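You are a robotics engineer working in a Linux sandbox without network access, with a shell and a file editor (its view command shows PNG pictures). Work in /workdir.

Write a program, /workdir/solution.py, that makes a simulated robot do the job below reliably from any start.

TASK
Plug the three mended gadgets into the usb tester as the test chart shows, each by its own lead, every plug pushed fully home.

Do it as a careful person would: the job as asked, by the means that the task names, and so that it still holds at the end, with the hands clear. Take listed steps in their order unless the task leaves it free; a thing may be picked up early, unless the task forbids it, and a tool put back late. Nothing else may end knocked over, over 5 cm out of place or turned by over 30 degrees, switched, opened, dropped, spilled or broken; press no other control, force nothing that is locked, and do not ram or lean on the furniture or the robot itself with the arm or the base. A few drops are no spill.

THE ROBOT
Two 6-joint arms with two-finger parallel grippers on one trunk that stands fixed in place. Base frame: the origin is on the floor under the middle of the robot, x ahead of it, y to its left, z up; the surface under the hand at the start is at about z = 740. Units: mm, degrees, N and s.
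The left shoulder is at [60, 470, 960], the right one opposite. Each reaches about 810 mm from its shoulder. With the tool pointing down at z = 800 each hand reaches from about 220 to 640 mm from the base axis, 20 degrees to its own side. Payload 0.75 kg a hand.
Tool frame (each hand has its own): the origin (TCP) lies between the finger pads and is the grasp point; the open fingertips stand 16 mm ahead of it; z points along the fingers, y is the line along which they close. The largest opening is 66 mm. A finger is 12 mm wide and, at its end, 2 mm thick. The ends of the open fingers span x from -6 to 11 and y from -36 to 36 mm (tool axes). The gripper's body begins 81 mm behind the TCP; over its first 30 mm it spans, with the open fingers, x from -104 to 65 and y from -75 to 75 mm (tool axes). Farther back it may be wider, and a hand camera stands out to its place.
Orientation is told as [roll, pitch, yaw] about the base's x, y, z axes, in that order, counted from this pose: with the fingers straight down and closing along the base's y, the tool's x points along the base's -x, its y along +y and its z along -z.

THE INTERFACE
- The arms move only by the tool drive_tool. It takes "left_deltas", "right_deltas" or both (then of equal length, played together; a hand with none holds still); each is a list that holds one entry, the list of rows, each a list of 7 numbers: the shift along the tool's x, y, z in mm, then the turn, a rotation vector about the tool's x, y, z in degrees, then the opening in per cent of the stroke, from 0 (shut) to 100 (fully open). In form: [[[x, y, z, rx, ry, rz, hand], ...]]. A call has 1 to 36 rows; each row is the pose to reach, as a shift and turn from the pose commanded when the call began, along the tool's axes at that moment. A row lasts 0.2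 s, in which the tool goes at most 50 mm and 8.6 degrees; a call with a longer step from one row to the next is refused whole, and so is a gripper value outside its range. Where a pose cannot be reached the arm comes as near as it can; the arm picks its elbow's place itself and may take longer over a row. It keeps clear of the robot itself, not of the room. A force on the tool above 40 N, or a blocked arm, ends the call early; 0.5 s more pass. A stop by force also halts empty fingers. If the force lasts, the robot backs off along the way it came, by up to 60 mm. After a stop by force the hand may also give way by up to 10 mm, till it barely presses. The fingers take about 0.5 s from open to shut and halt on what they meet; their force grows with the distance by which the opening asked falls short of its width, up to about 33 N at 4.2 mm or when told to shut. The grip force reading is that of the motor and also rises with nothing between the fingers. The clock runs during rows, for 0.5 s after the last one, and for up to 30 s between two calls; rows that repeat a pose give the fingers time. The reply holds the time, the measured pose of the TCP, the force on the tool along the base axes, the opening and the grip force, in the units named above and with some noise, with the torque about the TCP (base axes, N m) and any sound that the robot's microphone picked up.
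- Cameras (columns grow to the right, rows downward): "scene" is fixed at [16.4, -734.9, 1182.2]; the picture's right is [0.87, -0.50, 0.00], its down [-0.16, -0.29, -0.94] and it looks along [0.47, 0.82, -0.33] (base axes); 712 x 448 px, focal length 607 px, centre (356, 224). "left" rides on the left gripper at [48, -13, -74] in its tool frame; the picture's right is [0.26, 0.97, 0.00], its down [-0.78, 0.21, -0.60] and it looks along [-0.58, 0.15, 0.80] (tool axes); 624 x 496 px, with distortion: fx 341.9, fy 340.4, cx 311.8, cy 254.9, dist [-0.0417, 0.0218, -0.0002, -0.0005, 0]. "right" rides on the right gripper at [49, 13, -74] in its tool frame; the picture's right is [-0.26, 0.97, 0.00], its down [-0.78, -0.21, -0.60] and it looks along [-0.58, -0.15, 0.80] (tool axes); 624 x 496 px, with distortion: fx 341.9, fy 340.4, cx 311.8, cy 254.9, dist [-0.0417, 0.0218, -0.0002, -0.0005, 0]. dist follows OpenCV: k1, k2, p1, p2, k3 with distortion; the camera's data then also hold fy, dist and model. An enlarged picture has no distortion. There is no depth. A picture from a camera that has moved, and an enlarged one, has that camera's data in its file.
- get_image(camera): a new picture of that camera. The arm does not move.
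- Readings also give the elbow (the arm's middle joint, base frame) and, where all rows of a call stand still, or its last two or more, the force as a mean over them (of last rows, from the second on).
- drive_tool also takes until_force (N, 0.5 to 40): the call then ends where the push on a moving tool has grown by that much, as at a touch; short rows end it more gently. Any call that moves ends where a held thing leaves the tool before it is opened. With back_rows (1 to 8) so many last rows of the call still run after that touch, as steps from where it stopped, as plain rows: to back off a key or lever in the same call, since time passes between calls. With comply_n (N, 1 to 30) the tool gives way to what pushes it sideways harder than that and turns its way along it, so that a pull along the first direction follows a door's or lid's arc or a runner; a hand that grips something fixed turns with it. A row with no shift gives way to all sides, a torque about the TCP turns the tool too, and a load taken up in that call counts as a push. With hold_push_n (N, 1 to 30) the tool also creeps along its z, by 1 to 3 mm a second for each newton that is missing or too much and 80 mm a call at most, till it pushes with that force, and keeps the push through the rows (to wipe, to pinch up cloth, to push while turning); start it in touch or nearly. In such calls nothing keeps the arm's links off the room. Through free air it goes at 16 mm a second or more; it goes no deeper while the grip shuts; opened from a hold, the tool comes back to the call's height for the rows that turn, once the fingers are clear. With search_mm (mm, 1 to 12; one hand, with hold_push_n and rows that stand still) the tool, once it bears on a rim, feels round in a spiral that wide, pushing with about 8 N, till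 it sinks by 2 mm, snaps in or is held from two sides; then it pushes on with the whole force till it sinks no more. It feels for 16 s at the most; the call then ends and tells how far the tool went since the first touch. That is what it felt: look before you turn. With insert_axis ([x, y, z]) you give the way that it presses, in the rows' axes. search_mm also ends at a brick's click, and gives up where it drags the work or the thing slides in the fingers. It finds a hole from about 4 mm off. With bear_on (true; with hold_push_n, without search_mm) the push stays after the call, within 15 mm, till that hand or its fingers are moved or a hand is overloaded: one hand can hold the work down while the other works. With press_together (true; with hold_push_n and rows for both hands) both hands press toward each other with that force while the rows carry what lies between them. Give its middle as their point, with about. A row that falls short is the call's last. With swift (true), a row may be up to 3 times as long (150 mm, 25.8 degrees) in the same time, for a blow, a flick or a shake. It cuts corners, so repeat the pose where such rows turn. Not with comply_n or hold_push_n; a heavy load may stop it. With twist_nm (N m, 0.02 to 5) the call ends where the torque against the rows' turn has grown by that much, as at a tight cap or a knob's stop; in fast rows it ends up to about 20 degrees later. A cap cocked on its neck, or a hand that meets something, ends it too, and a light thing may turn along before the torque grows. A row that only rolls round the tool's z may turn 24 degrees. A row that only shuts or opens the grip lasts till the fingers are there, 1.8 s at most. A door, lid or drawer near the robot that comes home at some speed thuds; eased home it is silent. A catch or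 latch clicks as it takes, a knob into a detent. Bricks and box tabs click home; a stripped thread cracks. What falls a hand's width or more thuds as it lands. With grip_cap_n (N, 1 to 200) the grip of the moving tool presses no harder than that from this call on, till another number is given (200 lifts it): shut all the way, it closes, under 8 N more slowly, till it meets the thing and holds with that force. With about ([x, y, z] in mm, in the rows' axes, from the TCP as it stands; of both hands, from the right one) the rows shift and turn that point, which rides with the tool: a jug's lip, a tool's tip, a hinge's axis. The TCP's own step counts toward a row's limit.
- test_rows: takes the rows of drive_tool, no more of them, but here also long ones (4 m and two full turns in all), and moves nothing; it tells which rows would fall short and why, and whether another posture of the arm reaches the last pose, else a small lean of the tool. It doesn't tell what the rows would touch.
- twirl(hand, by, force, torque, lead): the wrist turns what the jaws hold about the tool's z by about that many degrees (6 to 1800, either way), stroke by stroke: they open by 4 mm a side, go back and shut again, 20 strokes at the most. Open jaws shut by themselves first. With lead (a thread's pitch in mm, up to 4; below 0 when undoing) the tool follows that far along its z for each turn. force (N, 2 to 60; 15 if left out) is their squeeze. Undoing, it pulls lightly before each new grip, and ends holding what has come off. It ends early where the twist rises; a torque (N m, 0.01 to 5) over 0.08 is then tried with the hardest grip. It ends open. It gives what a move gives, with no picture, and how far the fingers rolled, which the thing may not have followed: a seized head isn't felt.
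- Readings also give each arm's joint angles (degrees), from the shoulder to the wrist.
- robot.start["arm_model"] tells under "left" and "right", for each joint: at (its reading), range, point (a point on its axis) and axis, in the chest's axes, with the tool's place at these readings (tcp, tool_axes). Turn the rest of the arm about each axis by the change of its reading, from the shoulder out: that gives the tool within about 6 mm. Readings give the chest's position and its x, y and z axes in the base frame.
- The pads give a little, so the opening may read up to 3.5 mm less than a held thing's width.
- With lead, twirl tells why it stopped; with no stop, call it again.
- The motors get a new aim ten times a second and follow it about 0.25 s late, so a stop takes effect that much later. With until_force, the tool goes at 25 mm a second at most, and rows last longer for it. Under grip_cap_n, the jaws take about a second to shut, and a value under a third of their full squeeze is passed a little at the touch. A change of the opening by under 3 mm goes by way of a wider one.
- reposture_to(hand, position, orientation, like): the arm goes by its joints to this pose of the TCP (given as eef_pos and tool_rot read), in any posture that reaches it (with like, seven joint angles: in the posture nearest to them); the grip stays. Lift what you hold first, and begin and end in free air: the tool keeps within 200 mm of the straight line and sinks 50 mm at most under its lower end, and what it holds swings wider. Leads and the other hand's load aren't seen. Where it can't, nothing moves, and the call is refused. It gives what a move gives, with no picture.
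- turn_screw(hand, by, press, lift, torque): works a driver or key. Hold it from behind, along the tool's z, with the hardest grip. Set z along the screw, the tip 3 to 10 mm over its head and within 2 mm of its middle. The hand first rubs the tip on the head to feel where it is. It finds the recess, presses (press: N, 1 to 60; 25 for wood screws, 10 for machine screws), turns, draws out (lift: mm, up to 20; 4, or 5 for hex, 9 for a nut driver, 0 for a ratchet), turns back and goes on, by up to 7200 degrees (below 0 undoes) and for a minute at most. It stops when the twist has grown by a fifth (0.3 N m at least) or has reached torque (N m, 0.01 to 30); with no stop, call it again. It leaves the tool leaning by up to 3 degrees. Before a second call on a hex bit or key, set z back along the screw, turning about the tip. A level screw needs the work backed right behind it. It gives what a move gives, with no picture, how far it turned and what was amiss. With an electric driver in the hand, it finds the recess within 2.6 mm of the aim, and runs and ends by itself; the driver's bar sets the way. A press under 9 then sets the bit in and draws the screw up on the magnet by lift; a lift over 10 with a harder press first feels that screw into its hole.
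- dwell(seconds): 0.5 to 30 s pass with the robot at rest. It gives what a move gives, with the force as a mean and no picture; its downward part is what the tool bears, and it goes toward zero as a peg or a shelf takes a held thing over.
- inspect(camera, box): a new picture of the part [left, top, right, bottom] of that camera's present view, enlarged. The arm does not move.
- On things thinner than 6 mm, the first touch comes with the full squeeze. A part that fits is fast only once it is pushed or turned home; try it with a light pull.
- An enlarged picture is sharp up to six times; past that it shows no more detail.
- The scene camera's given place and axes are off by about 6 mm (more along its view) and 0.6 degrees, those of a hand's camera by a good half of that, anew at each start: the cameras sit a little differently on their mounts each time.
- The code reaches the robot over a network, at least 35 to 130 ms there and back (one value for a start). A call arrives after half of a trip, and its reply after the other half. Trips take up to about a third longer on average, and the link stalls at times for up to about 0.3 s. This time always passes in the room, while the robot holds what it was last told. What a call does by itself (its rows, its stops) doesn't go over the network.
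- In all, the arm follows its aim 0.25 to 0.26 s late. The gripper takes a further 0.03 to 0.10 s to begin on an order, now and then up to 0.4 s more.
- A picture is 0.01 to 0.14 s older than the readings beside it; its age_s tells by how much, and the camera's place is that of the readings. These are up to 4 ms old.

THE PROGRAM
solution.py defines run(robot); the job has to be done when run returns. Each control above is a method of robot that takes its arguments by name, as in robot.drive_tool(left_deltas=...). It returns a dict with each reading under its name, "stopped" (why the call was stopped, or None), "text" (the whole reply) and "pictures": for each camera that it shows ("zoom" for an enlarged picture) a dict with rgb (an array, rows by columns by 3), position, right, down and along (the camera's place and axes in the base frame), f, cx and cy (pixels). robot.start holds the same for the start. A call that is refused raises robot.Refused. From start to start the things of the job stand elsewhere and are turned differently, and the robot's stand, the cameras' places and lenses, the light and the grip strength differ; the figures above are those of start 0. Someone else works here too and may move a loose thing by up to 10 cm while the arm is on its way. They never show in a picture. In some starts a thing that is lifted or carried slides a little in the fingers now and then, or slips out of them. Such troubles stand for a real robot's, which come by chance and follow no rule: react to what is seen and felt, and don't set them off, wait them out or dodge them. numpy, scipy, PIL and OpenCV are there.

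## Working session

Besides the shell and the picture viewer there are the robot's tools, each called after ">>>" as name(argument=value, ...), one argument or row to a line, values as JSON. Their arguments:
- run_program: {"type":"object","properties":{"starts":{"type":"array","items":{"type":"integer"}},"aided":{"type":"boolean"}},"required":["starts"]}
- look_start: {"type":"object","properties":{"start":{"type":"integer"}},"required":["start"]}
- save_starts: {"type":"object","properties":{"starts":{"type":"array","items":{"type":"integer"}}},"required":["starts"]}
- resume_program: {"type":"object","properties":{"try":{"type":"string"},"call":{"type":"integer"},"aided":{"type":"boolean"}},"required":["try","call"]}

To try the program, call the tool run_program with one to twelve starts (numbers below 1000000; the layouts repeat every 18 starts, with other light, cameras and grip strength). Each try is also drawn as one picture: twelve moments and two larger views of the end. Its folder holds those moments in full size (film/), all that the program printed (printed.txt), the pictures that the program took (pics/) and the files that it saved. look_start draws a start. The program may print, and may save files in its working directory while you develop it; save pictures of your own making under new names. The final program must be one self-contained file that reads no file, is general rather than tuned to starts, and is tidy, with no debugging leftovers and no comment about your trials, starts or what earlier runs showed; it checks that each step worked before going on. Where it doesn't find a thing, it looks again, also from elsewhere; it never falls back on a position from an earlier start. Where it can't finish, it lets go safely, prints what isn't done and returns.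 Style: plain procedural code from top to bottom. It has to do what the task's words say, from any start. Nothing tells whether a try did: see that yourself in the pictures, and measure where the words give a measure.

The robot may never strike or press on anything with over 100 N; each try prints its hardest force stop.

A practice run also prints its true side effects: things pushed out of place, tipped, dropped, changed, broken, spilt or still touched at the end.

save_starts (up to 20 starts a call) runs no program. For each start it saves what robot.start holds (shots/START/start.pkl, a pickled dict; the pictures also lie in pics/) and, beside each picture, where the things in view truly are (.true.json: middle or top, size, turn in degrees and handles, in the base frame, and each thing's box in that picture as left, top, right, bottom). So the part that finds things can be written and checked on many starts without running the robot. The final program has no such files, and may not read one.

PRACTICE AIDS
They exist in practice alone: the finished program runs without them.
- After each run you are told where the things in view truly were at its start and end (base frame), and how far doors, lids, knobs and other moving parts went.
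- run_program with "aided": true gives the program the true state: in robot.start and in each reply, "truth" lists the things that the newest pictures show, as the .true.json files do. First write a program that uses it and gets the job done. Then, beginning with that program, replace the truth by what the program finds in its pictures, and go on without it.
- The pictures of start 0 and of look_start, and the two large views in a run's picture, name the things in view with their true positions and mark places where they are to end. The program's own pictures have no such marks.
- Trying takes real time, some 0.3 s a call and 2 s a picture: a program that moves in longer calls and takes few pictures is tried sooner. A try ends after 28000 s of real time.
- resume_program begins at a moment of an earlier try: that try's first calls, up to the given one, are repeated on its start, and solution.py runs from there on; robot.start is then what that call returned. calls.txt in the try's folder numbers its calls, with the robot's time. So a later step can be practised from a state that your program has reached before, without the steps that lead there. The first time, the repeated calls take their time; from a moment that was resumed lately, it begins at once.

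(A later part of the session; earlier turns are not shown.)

```bash
cd /workdir; ls; ls dev src runs | head -150; cat build.sh; wc -l src/*
```

```text
__pycache__
build.sh
dev
pics
runs
shots
solution.py
src
src_v1
src_v2
src_v3
src_v4
start0
v
dev:
base0.py
clean_1.py
clean_2.py
col.py
core.py
dbg.py
e1.py
e2.py
e3.py
faults.py
faults2.py
faults3.py
faults4.py
hook.py
jumps.py
lint.py
looks.pkl
mont.py
pic.py
pokes.py
poses.pkl
sag.pkl
stat.py
sumlog.sh
t1.py
t10.py
t11.py
t12.py
t13.py
t14.py
t15.py
t16.py
t17.py
t2.py
t3.py
t4.py
t5.py
t6.py
t7.py
t8.py
t9.py
u1.py
u2.py
u3.py
u4.py
u5.py
u6.py
u7.py
u8.py
v1.py
v2.py
v3.py
v4.py
v5.py
v6.py
v7.py
v8.py
vis0.py
w1.py
w2.py
w3.py
w4.py
w5.py
w6.py
w7.py
x1.py
x10.py
x11.py
x12.py
x2.py
x3.py
x4.py
x5.py
x6.py
x7.py
x8.py
x9.py
y1.py
y2.py
y3.py
y4.py
y5.py
y6.py
y7.py
z1.py
z2.py
z3.py
z4.py
z5.py
z6.py
z7.py

runs:
002_start1
003_start1
004_start1
004_start14
004_start2
004_start4
005_start1
006_start1
007_start1
007_start14
007_start2
007_start4
008_start1
008_start4
009_start0
009_start14
009_start2
009_start5
010_start3
010_start6
011_start10
011_start11
011_start12
011_start13
011_start15
011_start7
011_start8
011_start9
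012_start16
012_start17
012_start18
012_start19
012_start20
012_start21
013_start37
013_start38
013_start39
013_start40
013_start41
013_start42
014_start43
014_start44
014_start45
014_start46
015_start100
015_start101
015_start102
015_start103
015_start104
015_start105
015_start106
015_start107
015_start108
015_start109
015_start110
015_start111
#!/bin/bash
# build.sh            -> clean solution.py (lines tagged #DEV removed)
# build.sh files...   -> dev solution.py with those files appended ; dev/core.py keeps the #DEV lines, with mute notes
cd /workdir; (cat src/[a-z]_*.py; printf '\ndef note(*a): pass\ndef brief(T): return untwist(T)\ndef check(*a): pass\n') > dev/core.py
if [ $# = 0 ]; then cat src/[a-z]_*.py | grep -v '#DEV$' > solution.py; else cat src/[a-z]_*.py "$@" > solution.py; fi
python3 -m py_compile solution.py
   79 src/a_head.py
  314 src/b_vision.py
  172 src/c_arms.py
  247 src/d_look.py
   94 src/e_plan.py
  395 src/f_job.py
 1301 total
```

```bash
cd /workdir; cat src/f_job.py
```

```text
# ---------------------------------------------------------------- steps of the job

def parking(hand):
    return shift(300, 380 * SIDE[hand], 1000) @ DOWN


def park(robot, hand):
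    goal = inv(WORLD['board']) @ parking(hand)
    if norm(where(hand)[:3, 3] - goal[:3, 3]) > 30:
        move(robot, hand, [shift(z=max(0, 130 - where(hand)[2, 3])) @ where(hand), goal], opening=66)


def go_to(robot, hand, goals, **options):
    """Parks the other hand, then takes this one over the things and through these poses."""
    park(robot, HANDS[hand == 'left'])
    rise = shift(z=max(0, 110 - where(hand)[2, 3])) @ where(hand)
    return move(robot, hand, ([rise] if where(hand)[2, 3] < 95 else []) + goals, **options)


def hides(view, front, back):
    """Whether a plug at one point of the board frame covers another point in the view."""
    eye = inv(view['board'])[:3, 3]
    return norm(np.cross(unit(back - eye), front - eye)) < 18


def look_down(robot, x, y, height=130):
    """Looks at a place on the board with the nearer hand and notes the loose plugs in the view."""
    goal = shift(x, y, height) @ DOWN
    hand = min(HANDS, key=lambda h: wrist_distance(h, goal))
    while wrist_distance(hand, goal) > 560:
        toward = apply(inv(WORLD['board']), ARMS[hand]['points'][1]) - goal[:3, 3]
        goal = shift(*10 * unit(toward[:2])) @ goal
    go_to(robot, hand, [goal], opening=66, rest=1)
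    view = look(robot, hand)
    if ARMS[hand]['mount share'] < 0.8:
        calibrate_mount(hand, view)
        note('  mount', hand, view['fingers']['share'], ARMS[hand]['mount'][:3, 3] - ARMS[hand]['given mount'][:3, 3])  #DEV
    view['plugs'] = {}
    for colour, sockets in CHART.items():
        seated = [seat(s)[:3, 3] for s in sockets if s in WORLD['done']]
        kinds = [SOCKETS[s][2] for s in sockets if s not in WORLD['done']]
        for score, kind, P in plugs_in_view(view, colour, kinds) if kinds else []:
            note('  saw', colour, kind, float(score), brief(P), check(robot, colour, kind))  #DEV
            if (colour, kind) not in view['plugs'] and not any(hides(view, point, P[:3, 3]) for point in seated):
                view['plugs'][colour, kind] = (score, P)
                if score > 0.62:
                    WORLD['plugs'][colour, kind] = P
    return view


def survey(robot):
    """Finds the board, with the hands' cameras if the scene camera doesn't show it, and the plugs on it."""
    if not find_board(robot.start['pictures']['scene']) \
            and not any(find_board(take_picture(robot, camera)) for camera in ('scene', *HANDS)):
        for hand in HANDS:
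            drive(robot, hand, [parking(hand)], rest=2)
        if not any(find_board(take_picture(robot, camera)) for camera in ('scene', *HANDS)):
            raise Trouble("the work board isn't to be seen")
    for hand in HANDS:
        locate_hand(hand, hand_view(hand, take_picture(robot, hand)))
    for y in (150, -150):
        try:
            look_down(robot, -90, y, 150)
        except Trouble as trouble:
            print(trouble)


def find_plug(robot, colour, kind):
    """Looks for a loose plug, first where it was last seen, then all over the board. Gives the view and its pose."""
    spots = [(x, y) for x in (-50, -125, 15) for y in (170, -170, 0)]
    if (colour, kind) in WORLD['plugs']:
        last = WORLD['plugs'][colour, kind][:2, 3]
        spots = [last] + sorted(spots, key=lambda spot: norm(spot - last))
    best = (0, None, None)
    for count, spot in enumerate(spots):
        view = look_down(robot, *spot)
        place = view['plugs'][colour, kind][1][:2, 3] if (colour, kind) in view['plugs'] else spot
        if norm(np.subtract(place, spot)) > 40:
            view = look_down(robot, *place)
        if (colour, kind) in view['plugs']:
            best = max(best, (*view['plugs'][colour, kind], view), key=lambda option: option[0])
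        if best[0] > 0.62 - 0.03 * count:
            WORLD['plugs'][colour, kind] = best[1]
            return best[2], best[1]
    raise Trouble(f"the {colour} {kind} plug isn't to be seen")


def check_hold(hand, kind):
    if not -2.8 < ARMS[hand]['gap'] - PLUGS[kind][0] < 0.8:
        raise Trouble(f"the {hand} hand doesn't hold the plug")


def see_held(robot, hand, colour, kind, held, also=()):
    """Looks closely at the held plug and at further points. Gives the plug's pose in the tool frame and the view."""
    check_hold(hand, kind)
    view = look(robot, hand)
    close = look_closely(robot, hand, view, [*apply(where(hand) @ held, [(-25, 0, -3), (23, 0, 3)]), *also])
    seen = held_plug(view, close, hand, colour, kind, held)
    note('  held', ARMS[hand]['gap'], round(close['held']['share'], 2), 'slip', brief(inv(held) @ ARMS[hand]['mount'] @ close['held']['pose']))  #DEV
    if seen is None:
        raise Trouble(f"the {colour} {kind} plug doesn't sit right in the fingers")
    return seen, close


def lower_onto(robot, hand, goal, sideways=2.2):
    """Lowers the open fingers to a grasp, again and again till they are where they should be. Gives what is left."""
    bias = np.zeros(6)
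    for _ in range(5):
        approach(robot, hand, goal, (0, 0, 14), bias, 5)
        miss = difference(where(hand), goal)
        note('  down', miss)  #DEV
        if abs(miss[2]) < 1.2 and norm(miss[:2]) < 2.2 and abs(miss[1]) < sideways:
            break
        bias = np.clip(bias - 0.7 * miss, -9, 9)
    return miss


def pick_up(robot, hand, colour, kind, P, G):
    """Grips a plug that lies at P, higher up if the fingers catch a lead too. Gives its pose in the tool frame."""
    go_to(robot, hand, [shift(z=90) @ P @ G, shift(z=50) @ P @ G], opening=OPEN)
    move(robot, hand, [shift(z=22) @ P @ G], speed=10, rest=2)
    miss = difference(where(hand), shift(z=22) @ P @ G)
    if norm(miss[:3]) > 20 or norm(miss[3:]) > 10:
        raise Trouble(f"the {hand} hand doesn't get over the {colour} {kind} plug")
    for higher in (0, 4):
        view = look(robot, hand)
        poses = around(P, range(-6, 7, 2), range(-12, 13, 4))
        score, P = best_plug(view, colour, colour_map(view, colour), kind, poses)
        note('  close', float(score), P is not None and brief(P), check(robot, colour, kind))  #DEV
        if score < 0.4:
            raise Trouble(f"the {colour} {kind} plug doesn't lie where it was seen")
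        miss = lower_onto(robot, hand, shift(z=higher) @ lying(kind, *P[:2, 3], heading(P)) @ G)
        grip(robot, hand, 0)
        if higher or ARMS[hand]['gap'] < PLUGS[kind][0] + 0.8:
            break
        note('  WIDE', ARMS[hand]['gap'])  #DEV
        grip(robot, hand, OPEN)
        move(robot, hand, [shift(z=22) @ P @ G], speed=10, rest=2)
    held = inv(G) @ shift((G @ inv(where(hand)) @ P)[0, 3], 0, -miss[2] - higher)
    return see_held(robot, hand, colour, kind, held)[0]


def carry(robot, hand, kind, held, goals):
    """Lifts the held plug and takes it over the other leads through these poses of the plug."""
    now = where(hand) @ held
    over = [shift(min(0, -30 - T[0, 3]), 0, CARRY_Z - T[2, 3]) @ T for T in (now @ shift(-8), goals[0])]
    move(robot, hand, [T @ inv(held) for T in over + goals], speed=20)
    check_hold(hand, kind)
    look(robot, hand)


def let_go(robot, hand):
    grip(robot, hand, OPEN)
    move(robot, hand, [where(hand) @ shift(z=-12), shift(-10, 0, 45) @ where(hand)], speed=12)


def put_down(robot, hand, kind, held, Q):
    """Lays the held plug on the board at the pose Q."""
    carry(robot, hand, kind, held, [shift(z=25) @ Q])
    move(robot, hand, [Q @ inv(held)], speed=5, rest=2)
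    let_go(robot, hand)


def force_on(hand, reading):
    """The force on the tool along the board's axes."""
    return np.dot(reading.get(hand + '_mean force', reading[hand + '_contact_force']), WORLD['board'][:3, :3])


def push_on(robot, hand, kind, force):
    """Pushes one step farther toward the devices, a short one near the end. Gives the new force."""
    check_hold(hand, kind)
    step = WORLD['board'][:3, 0] * (1.3 if WORLD['snapped'] or norm(force) > HARDEST_PUSH - 5 else 2.5)
    return force_on(hand, drive(robot, hand, [shift(*step) @ ARMS[hand]['command']], speed=1.3, rest=2))


def push_home(robot, hand, kind, tip, friction):
    """Pushes till the plug slides off, won't go on or snaps in, and after a snap on to its stop."""
    begin, force = (where(hand) @ tip)[:3, 3], friction
    for _ in range(18):
        at = (where(hand) @ tip)[:3, 3]
        depth, aside = at[0] - FRONT - PLAY, norm(at[1:] - begin[1:])
        note('  push', at, round(friction[0] - force[0], 1), WORLD['snapped'] and 'snap', round(norm(force)))  #DEV
        if WORLD['snapped'] or friction[0] - force[0] > np.clip(9 + 3 * depth, 9, 20) or norm(force) > HARDEST_PUSH \
                or depth > PLUGS[kind][2] + 6 or aside > 3 + max(depth, 0):
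            break
        force = push_on(robot, hand, kind, force)
    at_snap = force
    for _ in range(6):
        if WORLD['snapped'] and at_snap[0] - force[0] < 4 and norm(force) < HARDEST_PUSH - 2:
            force = push_on(robot, hand, kind, force)
            note('  more', (where(hand) @ tip)[:3, 3], round(friction[0] - force[0], 1), round(norm(force)))  #DEV
    relax(robot, hand)


def face_socket(robot, hand, colour, socket, held, bias):
    """Holds the plug before its socket and looks at both, from farther back and aside if the mouth is hidden.

    Gives the plug's pose in the tool frame, the mouth's pose and the bias that the arm needs here.
    """
    kind = SOCKETS[socket][2]
    for back, aside, lower in ((15, 0, 0), (18, 4, 1.5), (21, 8, 3), (21, 1, 4)):
        goal = shift(-PLUGS[kind][2] - back, -SIDE[hand] * aside, -lower) @ seat(socket) @ inv(held)
        for _ in range(3):
            approach(robot, hand, goal, (-15, 0, 0), bias, 3)
            miss = difference(where(hand), goal)
            bias = bias - miss
            if norm(miss[1:3]) < 2:
                break
        held, close = see_held(robot, hand, colour, kind, held, apply(seat(socket), [(HALF_BODY, 0, 4)]))
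        note('  reach', wrist_distance(hand, seat(socket) @ inv(held)), hand_is_clear(seat(socket) @ inv(held), PLUGS[kind][0], 0.5), posture(hand, seat(socket) @ inv(held)), brief(inv(held) @ DOWN), ARMS[hand]['errors'])  #DEV
        if np.isinf(strain(hand, seat(socket) @ inv(held), PLUGS[kind][0], room=0.5)):
            raise Trouble(f"the {colour} {kind} plug can't go home as it sits in the fingers")
        mouth = socket_in_view(close, socket)
        note('  standoff', socket, 'mouth', (inv(close['board']) @ close['hole']['pose'])[:3, 3] - seat(socket)[:3, 3] - [14, 0, 0], round(close['hole']['share'], 2), 'bias', bias, 'step', aside)  #DEV
        if mouth is not None:
            return held, mouth, bias
    raise Trouble("the socket's mouth isn't to be seen")


def plug_in(robot, hand, colour, socket, held):
    """Aims the held plug at its socket by the hand's camera, feels for the mouth and pushes the plug home.

    A push makes the tip slide down and toward the other arm, so it's aimed a little above and beside the mouth.
    """
    kind, bias = SOCKETS[socket][2], np.zeros(6)
    carry(robot, hand, kind, held, [seat(socket) @ shift(-PLUGS[kind][2] - 34)])
    for beside, above in ((0.5, 0.4), (0.8, 0.4), (0.5, 1.1), (0.5, -0.3), (-0.1, 0.4)):
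        held, mouth, bias = face_socket(robot, hand, colour, socket, held, bias)
        tip, aim = held @ shift(HALF_BODY + PLUGS[kind][2]), shift(0, SIDE[hand] * beside, above) @ mouth
        for _ in range(6):
            reading = approach(robot, hand, shift(3) @ aim @ inv(tip), (-16, 0, 0), bias, 3)
            check_hold(hand, kind)
            look(robot, hand)
            miss = difference(where(hand) @ tip, aim)
            note('  poke', difference(where(hand) @ tip, mouth), force_on(hand, reading).round())  #DEV
            if WORLD['snapped'] or miss[0] > 3.5 or abs(miss[1:3]).max() < 0.7:
                break
            bias[1:] -= 0.7 * miss[1:]
        push_home(robot, hand, kind, tip, force_on(hand, reading))
        if WORLD['snapped']:
            return
    raise Trouble(f"the {colour} {kind} plug doesn't go into its socket")


def check_socket(robot, colour, socket):
    """Looks at a socket, which no longer counts as done if it's empty. Gives the pose of the plug in it, or None."""
    hand, G = socket_grasp(socket)
    above = shift(-40, 0, 45) @ seat(socket) @ G
    if norm(difference(where(hand), above)) < 50:
        move(robot, hand, [above], opening=OPEN, rest=1)
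    else:
        go_to(robot, hand, [shift(z=30) @ above, above], opening=OPEN, rest=1)
    view = look(robot, hand)
    P = plug_in_socket(view, colour, socket)
    if P is None and socket in WORLD['done']:
        close = look_closely(robot, hand, view, apply(seat(socket), [(HALF_BODY, 0, 0)]))
        if socket_in_view(close, socket) is not None:
            WORLD['done'].discard(socket)
    return P


def press_home(robot, socket, P):
    """Grips a plug that sticks in its socket at P, which turns it straight, and pushes it on."""
    kind, (hand, G) = SOCKETS[socket][2], socket_grasp(socket)
    tip = shift(*apply(P, [HALF_BODY + PLUGS[kind][2], 0, 0]))
    goal = tip @ shift(-HALF_BODY - PLUGS[kind][2]) @ G
    move(robot, hand, [shift(z=25) @ goal], speed=15)
    lower_onto(robot, hand, goal, sideways=0.8)
    friction = force_on(hand, grip(robot, hand, 0)) - [4, 0, 0]
    push_home(robot, hand, kind, inv(where(hand)) @ tip, friction)


def free_hands(robot, lay_down=True):
    """Opens a hand that is shut. A plug that it holds is first laid down, well clear of the devices."""
    for hand in HANDS:
        if ARMS[hand]['opening'] == 0:
            tool = where(hand)
            if lay_down and ARMS[hand]['gap'] > 3 and tool[2, 3] > 28:
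                back = shift(min(0, -50 - tool[0, 3])) @ tool
                move(robot, hand, [back, shift(z=21 - tool[2, 3]) @ back], speed=10, rest=2)
            let_go(robot, hand)


def fetch(robot, colour, socket):
    """Takes a loose plug to its socket, by way of a better place on the board if no hand can do it in one go."""
    kind = SOCKETS[socket][2]
    for _ in range(3):
        view, P = find_plug(robot, colour, kind)
        P = lying(kind, *P[:2, 3], heading(P))
        direct = direct_grasp(socket, P)
        if direct:
            hand, G = direct
            note('DIRECT', colour, socket, hand, brief(G @ DOWN)[4], wrist_distance(hand, P @ G), wrist_distance(hand, seat(socket) @ G))  #DEV
            held = pick_up(robot, hand, colour, kind, P, G)
            WORLD['tried'].add(socket)
            return plug_in(robot, hand, colour, socket, held)
        plan = relay(view, colour, socket, P)
        if not plan:
            break
        hand, G, Q = plan
        note('RELAY', colour, socket, hand, brief(G @ DOWN), brief(Q))  #DEV
        put_down(robot, hand, kind, pick_up(robot, hand, colour, kind, P, G), Q)
        WORLD['plugs'][colour, kind] = Q
    raise Trouble(f'no hand gets the {colour} {kind} plug to its socket')


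def connect(robot, colour, socket):
    """Gets a lead's plug home in a socket, beginning anew after each trouble."""
    for _ in range(5):
        WORLD['snapped'] = False
        try:
            free_hands(robot)
            sticking = check_socket(robot, colour, socket) if socket in WORLD['tried'] else None
            if sticking is None:
                fetch(robot, colour, socket)
            else:
                press_home(robot, socket, sticking)
        except Trouble as trouble:
            print(f'{colour} lead to {socket}: {trouble}')
            note('TROUBLE', trouble)  #DEV
        if WORLD['snapped']:
            WORLD['done'].add(socket)
            WORLD['plugs'][colour, SOCKETS[socket][2]] = seat(socket)
            note('DONE', colour, socket, robot.last['t'])  #DEV
            return free_hands(robot, lay_down=False)


def recheck(robot, colour, socket, loose):
    """Looks at a plug that was home. Pushes it again if it may be loose, and lightly if it sits askew."""
    for pushes_left in (2, 1, 0):
        P = check_socket(robot, colour, socket)
        note('RECHECK', socket, loose, P is not None and round(heading(P), 1), check(robot, colour, SOCKETS[socket][2]))  #DEV
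        if P is None or not loose and abs(heading(P)) < 3:
            return
        if not pushes_left:
            raise Trouble(f'the plug still sits {abs(heading(P)):.0f} degrees askew')
        WORLD['snapped'], loose = not loose, False
        press_home(robot, socket, P)
        free_hands(robot, lay_down=False)


def check_all(robot):
    """Checks each socket. If more plugs were heard to come loose than are missing, pushes them till all is well."""
    for loose in (False, True):
        for colour, socket in sorted(ENDS, key=lambda end: -SOCKETS[end[1]][1]):
            if socket in WORLD['done'] and not (loose and WORLD['latched'] >= len(WORLD['done'])):
                try:
                    recheck(robot, colour, socket, loose)
                except Trouble as trouble:
                    print(f'checking {socket}: {trouble}')
                    note('TROUBLE', trouble)  #DEV
                    free_hands(robot, lay_down=False)


def connect_all(robot):
    """Connects the leads as the chart shows, checks them and connects again what isn't home."""
    for _ in range(4):
        try:
            for colour, socket in ENDS:
                if socket not in WORLD['done']:
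                    connect(robot, colour, socket)
            free_hands(robot)
            check_all(robot)
            if len(WORLD['done']) == len(ENDS):
                return
        except Trouble as trouble:
            print(trouble)


def clear_hands(robot):
    """Lets go of everything and parks both hands, going on if an arm is stopped on its way."""
    for _ in range(3):
        try:
            free_hands(robot)
            for hand in HANDS:
                park(robot, hand)
            return
        except (Trouble, robot.Refused) as trouble:
            print(trouble)


def run(robot):
    set_up_arms(robot.start)
    WORLD.update(plugs={}, tried=set(), done=set(), snapped=False, latched=0)
    try:
        survey(robot)
        connect_all(robot)
    except (Trouble, robot.Refused) as trouble:
        print(trouble)
    if 'board' in WORLD:
        clear_hands(robot)
    missing = [f'{colour} lead to {s}' for colour, s in ENDS if s not in WORLD['done']]
    print('Not done: ' + ', '.join(missing) if missing else 'All six plugs are home.')
```

```bash
cd /workdir; cat src/d_look.py
```

```text
# ---------------------------------------------------------------- finding the board

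def on_plane(view, camera, pixels, height):
    """Where these pixels' rays meet a level plane, for a camera with this pose."""
    directions = rays(view, pixels) @ camera[:3, :3].T
    return camera[:3, 3] + directions * (height - camera[2, 3]) / np.minimum(directions[:, 2:], -1e-3)


def match_colours(view, X, spread, pivot):
    """Moves the board (its pose in the camera's frame) in the pivot's axes till its parts lie on their colours."""
    size, camera = np.array(view['free'].shape[::-1]), inv(X)
    pixels = RANDOM.uniform(-80, size + 80, (4000, 2))
    directions = rays(view, pixels) @ camera[:3, :3].T
    distance, hit = cast(WORK, camera[:3, 3], directions)
    solid = np.isfinite(distance)
    points, material = on_plane(view, camera, pixels, -12), np.where(solid, WORK['material'][hit], OTHER)
    points[solid] = camera[:3, 3] + directions[solid] * distance[solid, None]
    near = solid | ((abs(points[:, 0] + 55) < 175) & (abs(points[:, 1]) < 340))
    points, material = apply(inv(pivot) @ X, points[near]), material[near]
    weight = (np.bincount(material, minlength=7)[material] + 30.0) ** -0.5
    maps = view['materials'] - 0.4
    maps[..., OTHER] = 2 * view['materials'][..., OTHER] - 0.4
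    maps = np.pad(cv2.GaussianBlur(maps * view['free'][..., None], (0, 0), 4), ((1, 1), (1, 1), (0, 0)))

    def score(offsets):
        spots = np.clip(np.rint(project(view, apply(pivot, moved(offsets, points)))).astype(int) + 1, 0, size + 1)
        return maps[spots[..., 1], spots[..., 0], material] @ weight / weight.sum() \
            - 0.002 * ((offsets / spread) ** 2).sum(1)

    return pivot @ twist(search(score, np.array(spread, float), 200, 9)) @ inv(pivot) @ X


def board_from_afar(view):
    """The board's pose in the base frame, with nothing known of it before; or None."""
    pixels = np.argwhere(view['materials'][..., BOARD] > 0.7)[:, ::-1]
    points = on_plane(view, view['camera'], pixels, TABLE_Z + 12)
    points = points[(abs(points[:, 0] - 450) < 350) & (abs(points[:, 1]) < 600)]
    if len(points) < 500:
        return None
    guess, best = inv(view['camera']) @ pose(position=np.median(points, 0) + [60, 0, 0]), {'count': -1}
    for attempt in range(4):
        X = match_colours(view, guess, [50, 70, 3, 0.3, 0.3, 4 + 4 * attempt], guess)
        X = match_colours(view, X, [15, 15, 3, 0.3, 0.3, 2], X)
        found = fit(view, WORK, X, [10, 10, 5, 0.6, 0.6, 1.5], reaches=(16, 8, 4), spacing=5)
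        best = max(best, found, key=lambda f: f['count'])
        if best['share'] > 0.3:
            break
    view['fit'] = best  #DEV
    T = view['camera'] @ best['pose']
    return pose(position=[*T[:2, 3], TABLE_Z + 12]) @ turn(yaw=heading(T)) if best['share'] > 0.2 else None


def hand_view(hand, picture):
    """A hand camera's view with the fingers masked. Takes over the arm's pose that came with the picture."""
    arm, view = ARMS[hand], make_view(picture)
    view['free'] = finger_mask(view, arm['mount'], arm['gap'], 8 if arm['mount share'] else 25)
    arm['angles'] = inverse(hand, view['camera'] @ inv(arm['given mount']), arm['angles'])
    return view


def locate_hand(hand, view, doubt=1):
    """Fits the board to a hand camera's view and corrects that arm's readings by it. Tells whether it fitted.

    The grid repeats itself, so a fit counts for less the farther it puts the tool from where it was thought to be.
    """
    arm, thought = ARMS[hand], where(hand)
    guess, wrist = inv(thought @ arm['mount']), inv(arm['mount']) @ shift(z=-WRIST)
    spread, far = np.array([2, 2, 2, 0.8, 0.8, 0.8]), doubt * (25 if arm['seen'] else 60)

    def jump(found):
        return norm(difference(inv(arm['mount'] @ found['pose']), thought)[:3]) / far

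    best = fit(view, WORK, guess, spread * 1.5, wrist, (32, 12, 4))
    for attempt in range(5):
        if best['share'] > 0.42 and jump(best) < 0.6 and (attempt > 1 or arm['seen']):
            break
        X = guess if attempt % 2 else match_colours(view, guess, spread * [6, 6, 4, 3, 3, 3] * doubt, wrist)
        best = max(best, fit(view, WORK, X, spread * 3, wrist, (60, 24, 8, 4)),
                   key=lambda found: found['count'] / (1 + jump(found) ** 2))
    view['fit'] = dict(best, jump=jump(best) * far)  #DEV
    if best['share'] < 0.22 or best['count'] < 40 or jump(best) > 1:
        return False
    view['board'] = best['pose']
    correct(hand, inv(arm['mount'] @ best['pose']))
    return True


def take_picture(robot, camera):
    return robot.get_image(camera=camera)['pictures'][camera]


def find_board(picture):
    """Finds the board in a picture taken from afar. Tells whether it lies elsewhere than known so far."""
    found = board_from_afar(make_view(picture))
    if found is None or 'board' in WORLD and norm(difference(found, WORLD['board']) * [1, 1, 1, 5, 5, 5]) < 20:
        return False
    WORLD['board'] = found
    for arm in ARMS.values():
        arm.update(errors=np.zeros(12), doubt=np.diag(ERRORS ** 2), seen=False)
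    return True


def look(robot, hand):
    """A view from the hand's camera with the board's pose in it."""
    for doubt in (1, 3, 1):
        view = hand_view(hand, take_picture(robot, hand))
        if locate_hand(hand, view, doubt):
            note('  look', hand, round(view['fit']['share'], 2), round(view['fit']['count']), 'jump', round(view['fit']['jump'], 1))  #DEV
            return view
        note('  LOOK FAILED', hand, view['fit']['share'])  #DEV
        if doubt > 1 and not find_board(take_picture(robot, 'scene')):
            break
    raise Trouble(f"the {hand} camera doesn't make out the board")


def look_closely(robot, hand, view, points):
    """An enlarged view of the part of a hand camera's view round these points (board frame)."""
    arm, size = ARMS[hand], np.array(view['free'].shape[::-1])
    pixels = project(view, apply(view['board'], points))
    half = size / 2 * np.clip(((np.ptp(pixels, axis=0) + 40) / size).max(), 1 / 3, 1)
    middle = np.clip((pixels.min(0) + pixels.max(0)) / 2, half, size - half)
    box = np.r_[middle - half, middle + half].astype(int).tolist()
    close = make_view(robot.inspect(camera=hand, box=box)['pictures']['zoom'])
    before = where(hand)
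    arm['angles'] = inverse(hand, close['camera'] @ inv(arm['given mount']), arm['angles'])
    close['board'] = inv(where(hand) @ inv(before) @ inv(view['board']))
    return close


def calibrate_mount(hand, view):
    """Finds where the camera sits on the hand from the open fingertips, if they stand out clearly."""
    arm, whole = ARMS[hand], dict(view, free=np.ones_like(view['free']))
    found = max((fit(whole, finger_model(hand, arm['gap']), inv(arm['given mount']), [3, 3, 3, 0.02, 0.02, 0.02],
                     reaches=(40, 12, 4), spacing=3) for _ in range(3)), key=lambda f: f['count'])
    view['fingers'] = found  #DEV
    if found['share'] > max(0.55, arm['mount share']):
        arm['mount'], arm['mount share'] = inv(found['pose']), found['share']
        view['free'] = finger_mask(view, arm['mount'], arm['gap'], 8)
        locate_hand(hand, view)


# ---------------------------------------------------------------- finding the plugs

def colour_map(view, colour):
    """How well each pixel fits a lead's colour; 0 on the fingers and on the devices."""
    clear = view['free'].copy()
    for low, high, material in zip(WORK['low'], WORK['high'], WORK['material']):
        corners = apply(view['board'], [np.where(k, high + 1.5, low - 1.5) for k in np.ndindex(2, 2, 2)])
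        if material not in (BOARD, WOOD) and corners[:, 2].min() > 5:
            cv2.fillConvexPoly(clear, cv2.convexHull(np.rint(project(view, corners)).astype(np.int32)), 0)
    return view['materials'][..., COLOURS[colour]] * clear


def shape_scores(view, colours, kind, poses):
    """For plugs with these poses (board frame): how well the colour fills body and lead and ends beside them."""
    width, height, tip = PLUGS[kind][:3]
    y, z = width / 2, height / 2 - 1
    body = [(a, b, c) for a in (-12, -4, 4, 12) for b in (1.5 - y, 0, y - 1.5) for c in (-z, z)]
    lead = [(a, 0, -1) for a in (-17, -21, -25, -29, -33)]
    side = [(-19, 6.5), (-10, y + 1.7), (-3, y + 1.7), (3, y + 1.7), (10, y + 1.7), (16.5, y - 0.5), (tip + 18, 2)]
    beside = [(a, s * b, c) for c in (-z, z) for s in (-1, 1) for a, b in side]
    points = np.array(body + lead + beside) @ poses[:, :3, :3].transpose(0, 2, 1) + poses[:, None, :3, 3]
    inside, behind, outside = np.split(sample(colours, project(view, apply(view['board'], points))),
                                       [len(body), len(body) + len(lead)], axis=1)
    outside = outside.reshape(len(poses), 2, 2, len(side)).min(1).mean(2).max(1)
    return 0.75 * inside.mean(1) + 0.25 * behind.mean(1) - 0.75 * outside


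def best_plug(view, colour, colours, kind, poses):
    """Of plugs with these poses the one that the view shows best, fitted to its edges: a score and the pose."""
    scores = shape_scores(view, colours, kind, poses)
    if scores.max() < 0.3:
        return 0, None
    found = fit(view, plug_model(kind, COLOURS[colour]), view['board'] @ poses[scores.argmax()],
                [3, 2, 0.3, 0.7, 0.7, 6], reaches=(14, 4), spacing=3)
    P = inv(view['board']) @ found['pose']
    return (shape_scores(view, colours, kind, P[None])[0] + found['share']) / 2, P


def lying(kind, x, y, yaw):
    return shift(x, y, PLUGS[kind][1] / 2) @ turn(yaw=yaw)


def around(P, distances, angles):
    """The poses that lie these distances along and across P and are turned by these angles."""
    places = np.array([P @ shift(x, y) for x in distances for y in distances])
    return (places[:, None] @ [turn(yaw=angle) for angle in angles]).reshape(-1, 4, 4)


def plugs_in_view(view, colour, kinds):
    """The plugs of this colour that lie in the view: for each a score, its kind and its pose, the best first."""
    colours = colour_map(view, colour)
    x, y = np.mgrid[-175:52, -280:281]
    ground = apply(view['board'], np.dstack([x, y, np.full(x.shape, 5.5)]))
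    mask = (sample(colours, project(view, ground)) > 0.45) & (ground[..., 2] > 20) & (norm(ground, axis=2) < 420)
    mask = cv2.morphologyEx(mask.astype(np.uint8), cv2.MORPH_CLOSE, np.ones((3, 3)))
    wide = cv2.morphologyEx(mask, cv2.MORPH_OPEN, cv2.getStructuringElement(cv2.MORPH_ELLIPSE, (33, 33)))
    mask[(cv2.dilate(wide, np.ones((7, 7))) > 0) | (x < -HALF_BOARD[0]) | (abs(y) > HALF_BOARD[1])] = 0
    thickness = cv2.GaussianBlur(cv2.distanceTransform(np.pad(mask, 1), cv2.DIST_L2, 5)[1:-1, 1:-1], (0, 0), 1.5)
    found = []
    for _ in range(10):
        spot = np.unravel_index(thickness.argmax(), thickness.shape)
        if thickness[spot] < 3:
            break
        thickness[np.hypot(x - x[spot], y - y[spot]) < 16] = 0
        for kind in kinds:
            poses = around(lying(kind, x[spot], y[spot], 0), range(-6, 7, 3), range(0, 360, 10))
            score, P = best_plug(view, colour, colours, kind, poses)
            if score > 0.45:
                found.append((score, kind, P))
    found.sort(key=lambda plug: -plug[0])
    return [plug for k, plug in enumerate(found) if all(norm(plug[2][:2, 3] - P[:2, 3]) > 16 for _, _, P in found[:k])]


def held_plug(view, close, hand, colour, kind, held):
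    """The pose of the plug between the fingers in the tool frame, from its last known one; None if it isn't there."""
    camera, wide = inv(ARMS[hand]['mount']), [4, 0.8, 4, 0.5, 8, 0.7]
    whole, model = dict(view, free=np.ones_like(view['free'])), plug_model(kind, OTHER)
    rough = fit(whole, plug_model(kind, COLOURS[colour]), camera @ held, wide, reaches=(40, 12, 4), spacing=3)['pose']
    tries = [(camera @ held, [1.5, 0.6, 1.5, 0.5, 3, 0.7], 30), (camera @ held, wide, 70),
             (rough, [2, 0.6, 2, 0.5, 4, 0.7], 40)]
    found = max((fit(close, model, X, spread, reaches=(reach, 14, 5), spacing=5) for X, spread, reach in tries),
                key=lambda f: f['count'])
    close['held'] = found  #DEV
    return inv(camera) @ found['pose'] if found['share'] > 0.17 else None


def socket_in_view(close, socket):
    """The pose of an empty socket's mouth (board frame), or None. Its device has some play between the cleats."""
    mouth, hole = seat(socket) @ shift(HALF_BODY), {'edges': hole_edges(SOCKETS[socket][2])}
    found = max((fit(close, hole, close['board'] @ mouth, [1.2, 1.2, 0.2, 0.1, 0.1, 0.1], reaches=(reach, 12, 4),
                     spacing=3) for reach in (20, 40)), key=lambda f: f['count'])
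    close['hole'] = found  #DEV
    return shift(*(inv(close['board']) @ found['pose'])[:3, 3]) if found['share'] > 0.6 else None


def plug_in_socket(view, colour, socket):
    """The pose of a plug of this colour that sticks in the socket, however deep; or None."""
    kind, colours = SOCKETS[socket][2], view['materials'][..., COLOURS[colour]] * view['free']
    poses = np.array([seat(socket) @ shift(HALF_BODY, y) @ turn(0, pitch, yaw) @ shift(x - HALF_BODY)
                      for x in range(2 - PLUGS[kind][2], 3) for y in (-1, 0, 1) for pitch in (0, -6)
                      for yaw in range(-8, 9, 4)])
    score, P = best_plug(view, colour, colours, kind, poses)
    note('  in socket', socket, float(score), P is not None and untwist(inv(seat(socket)) @ P))  #DEV
    return P if score > 0.45 else None
```

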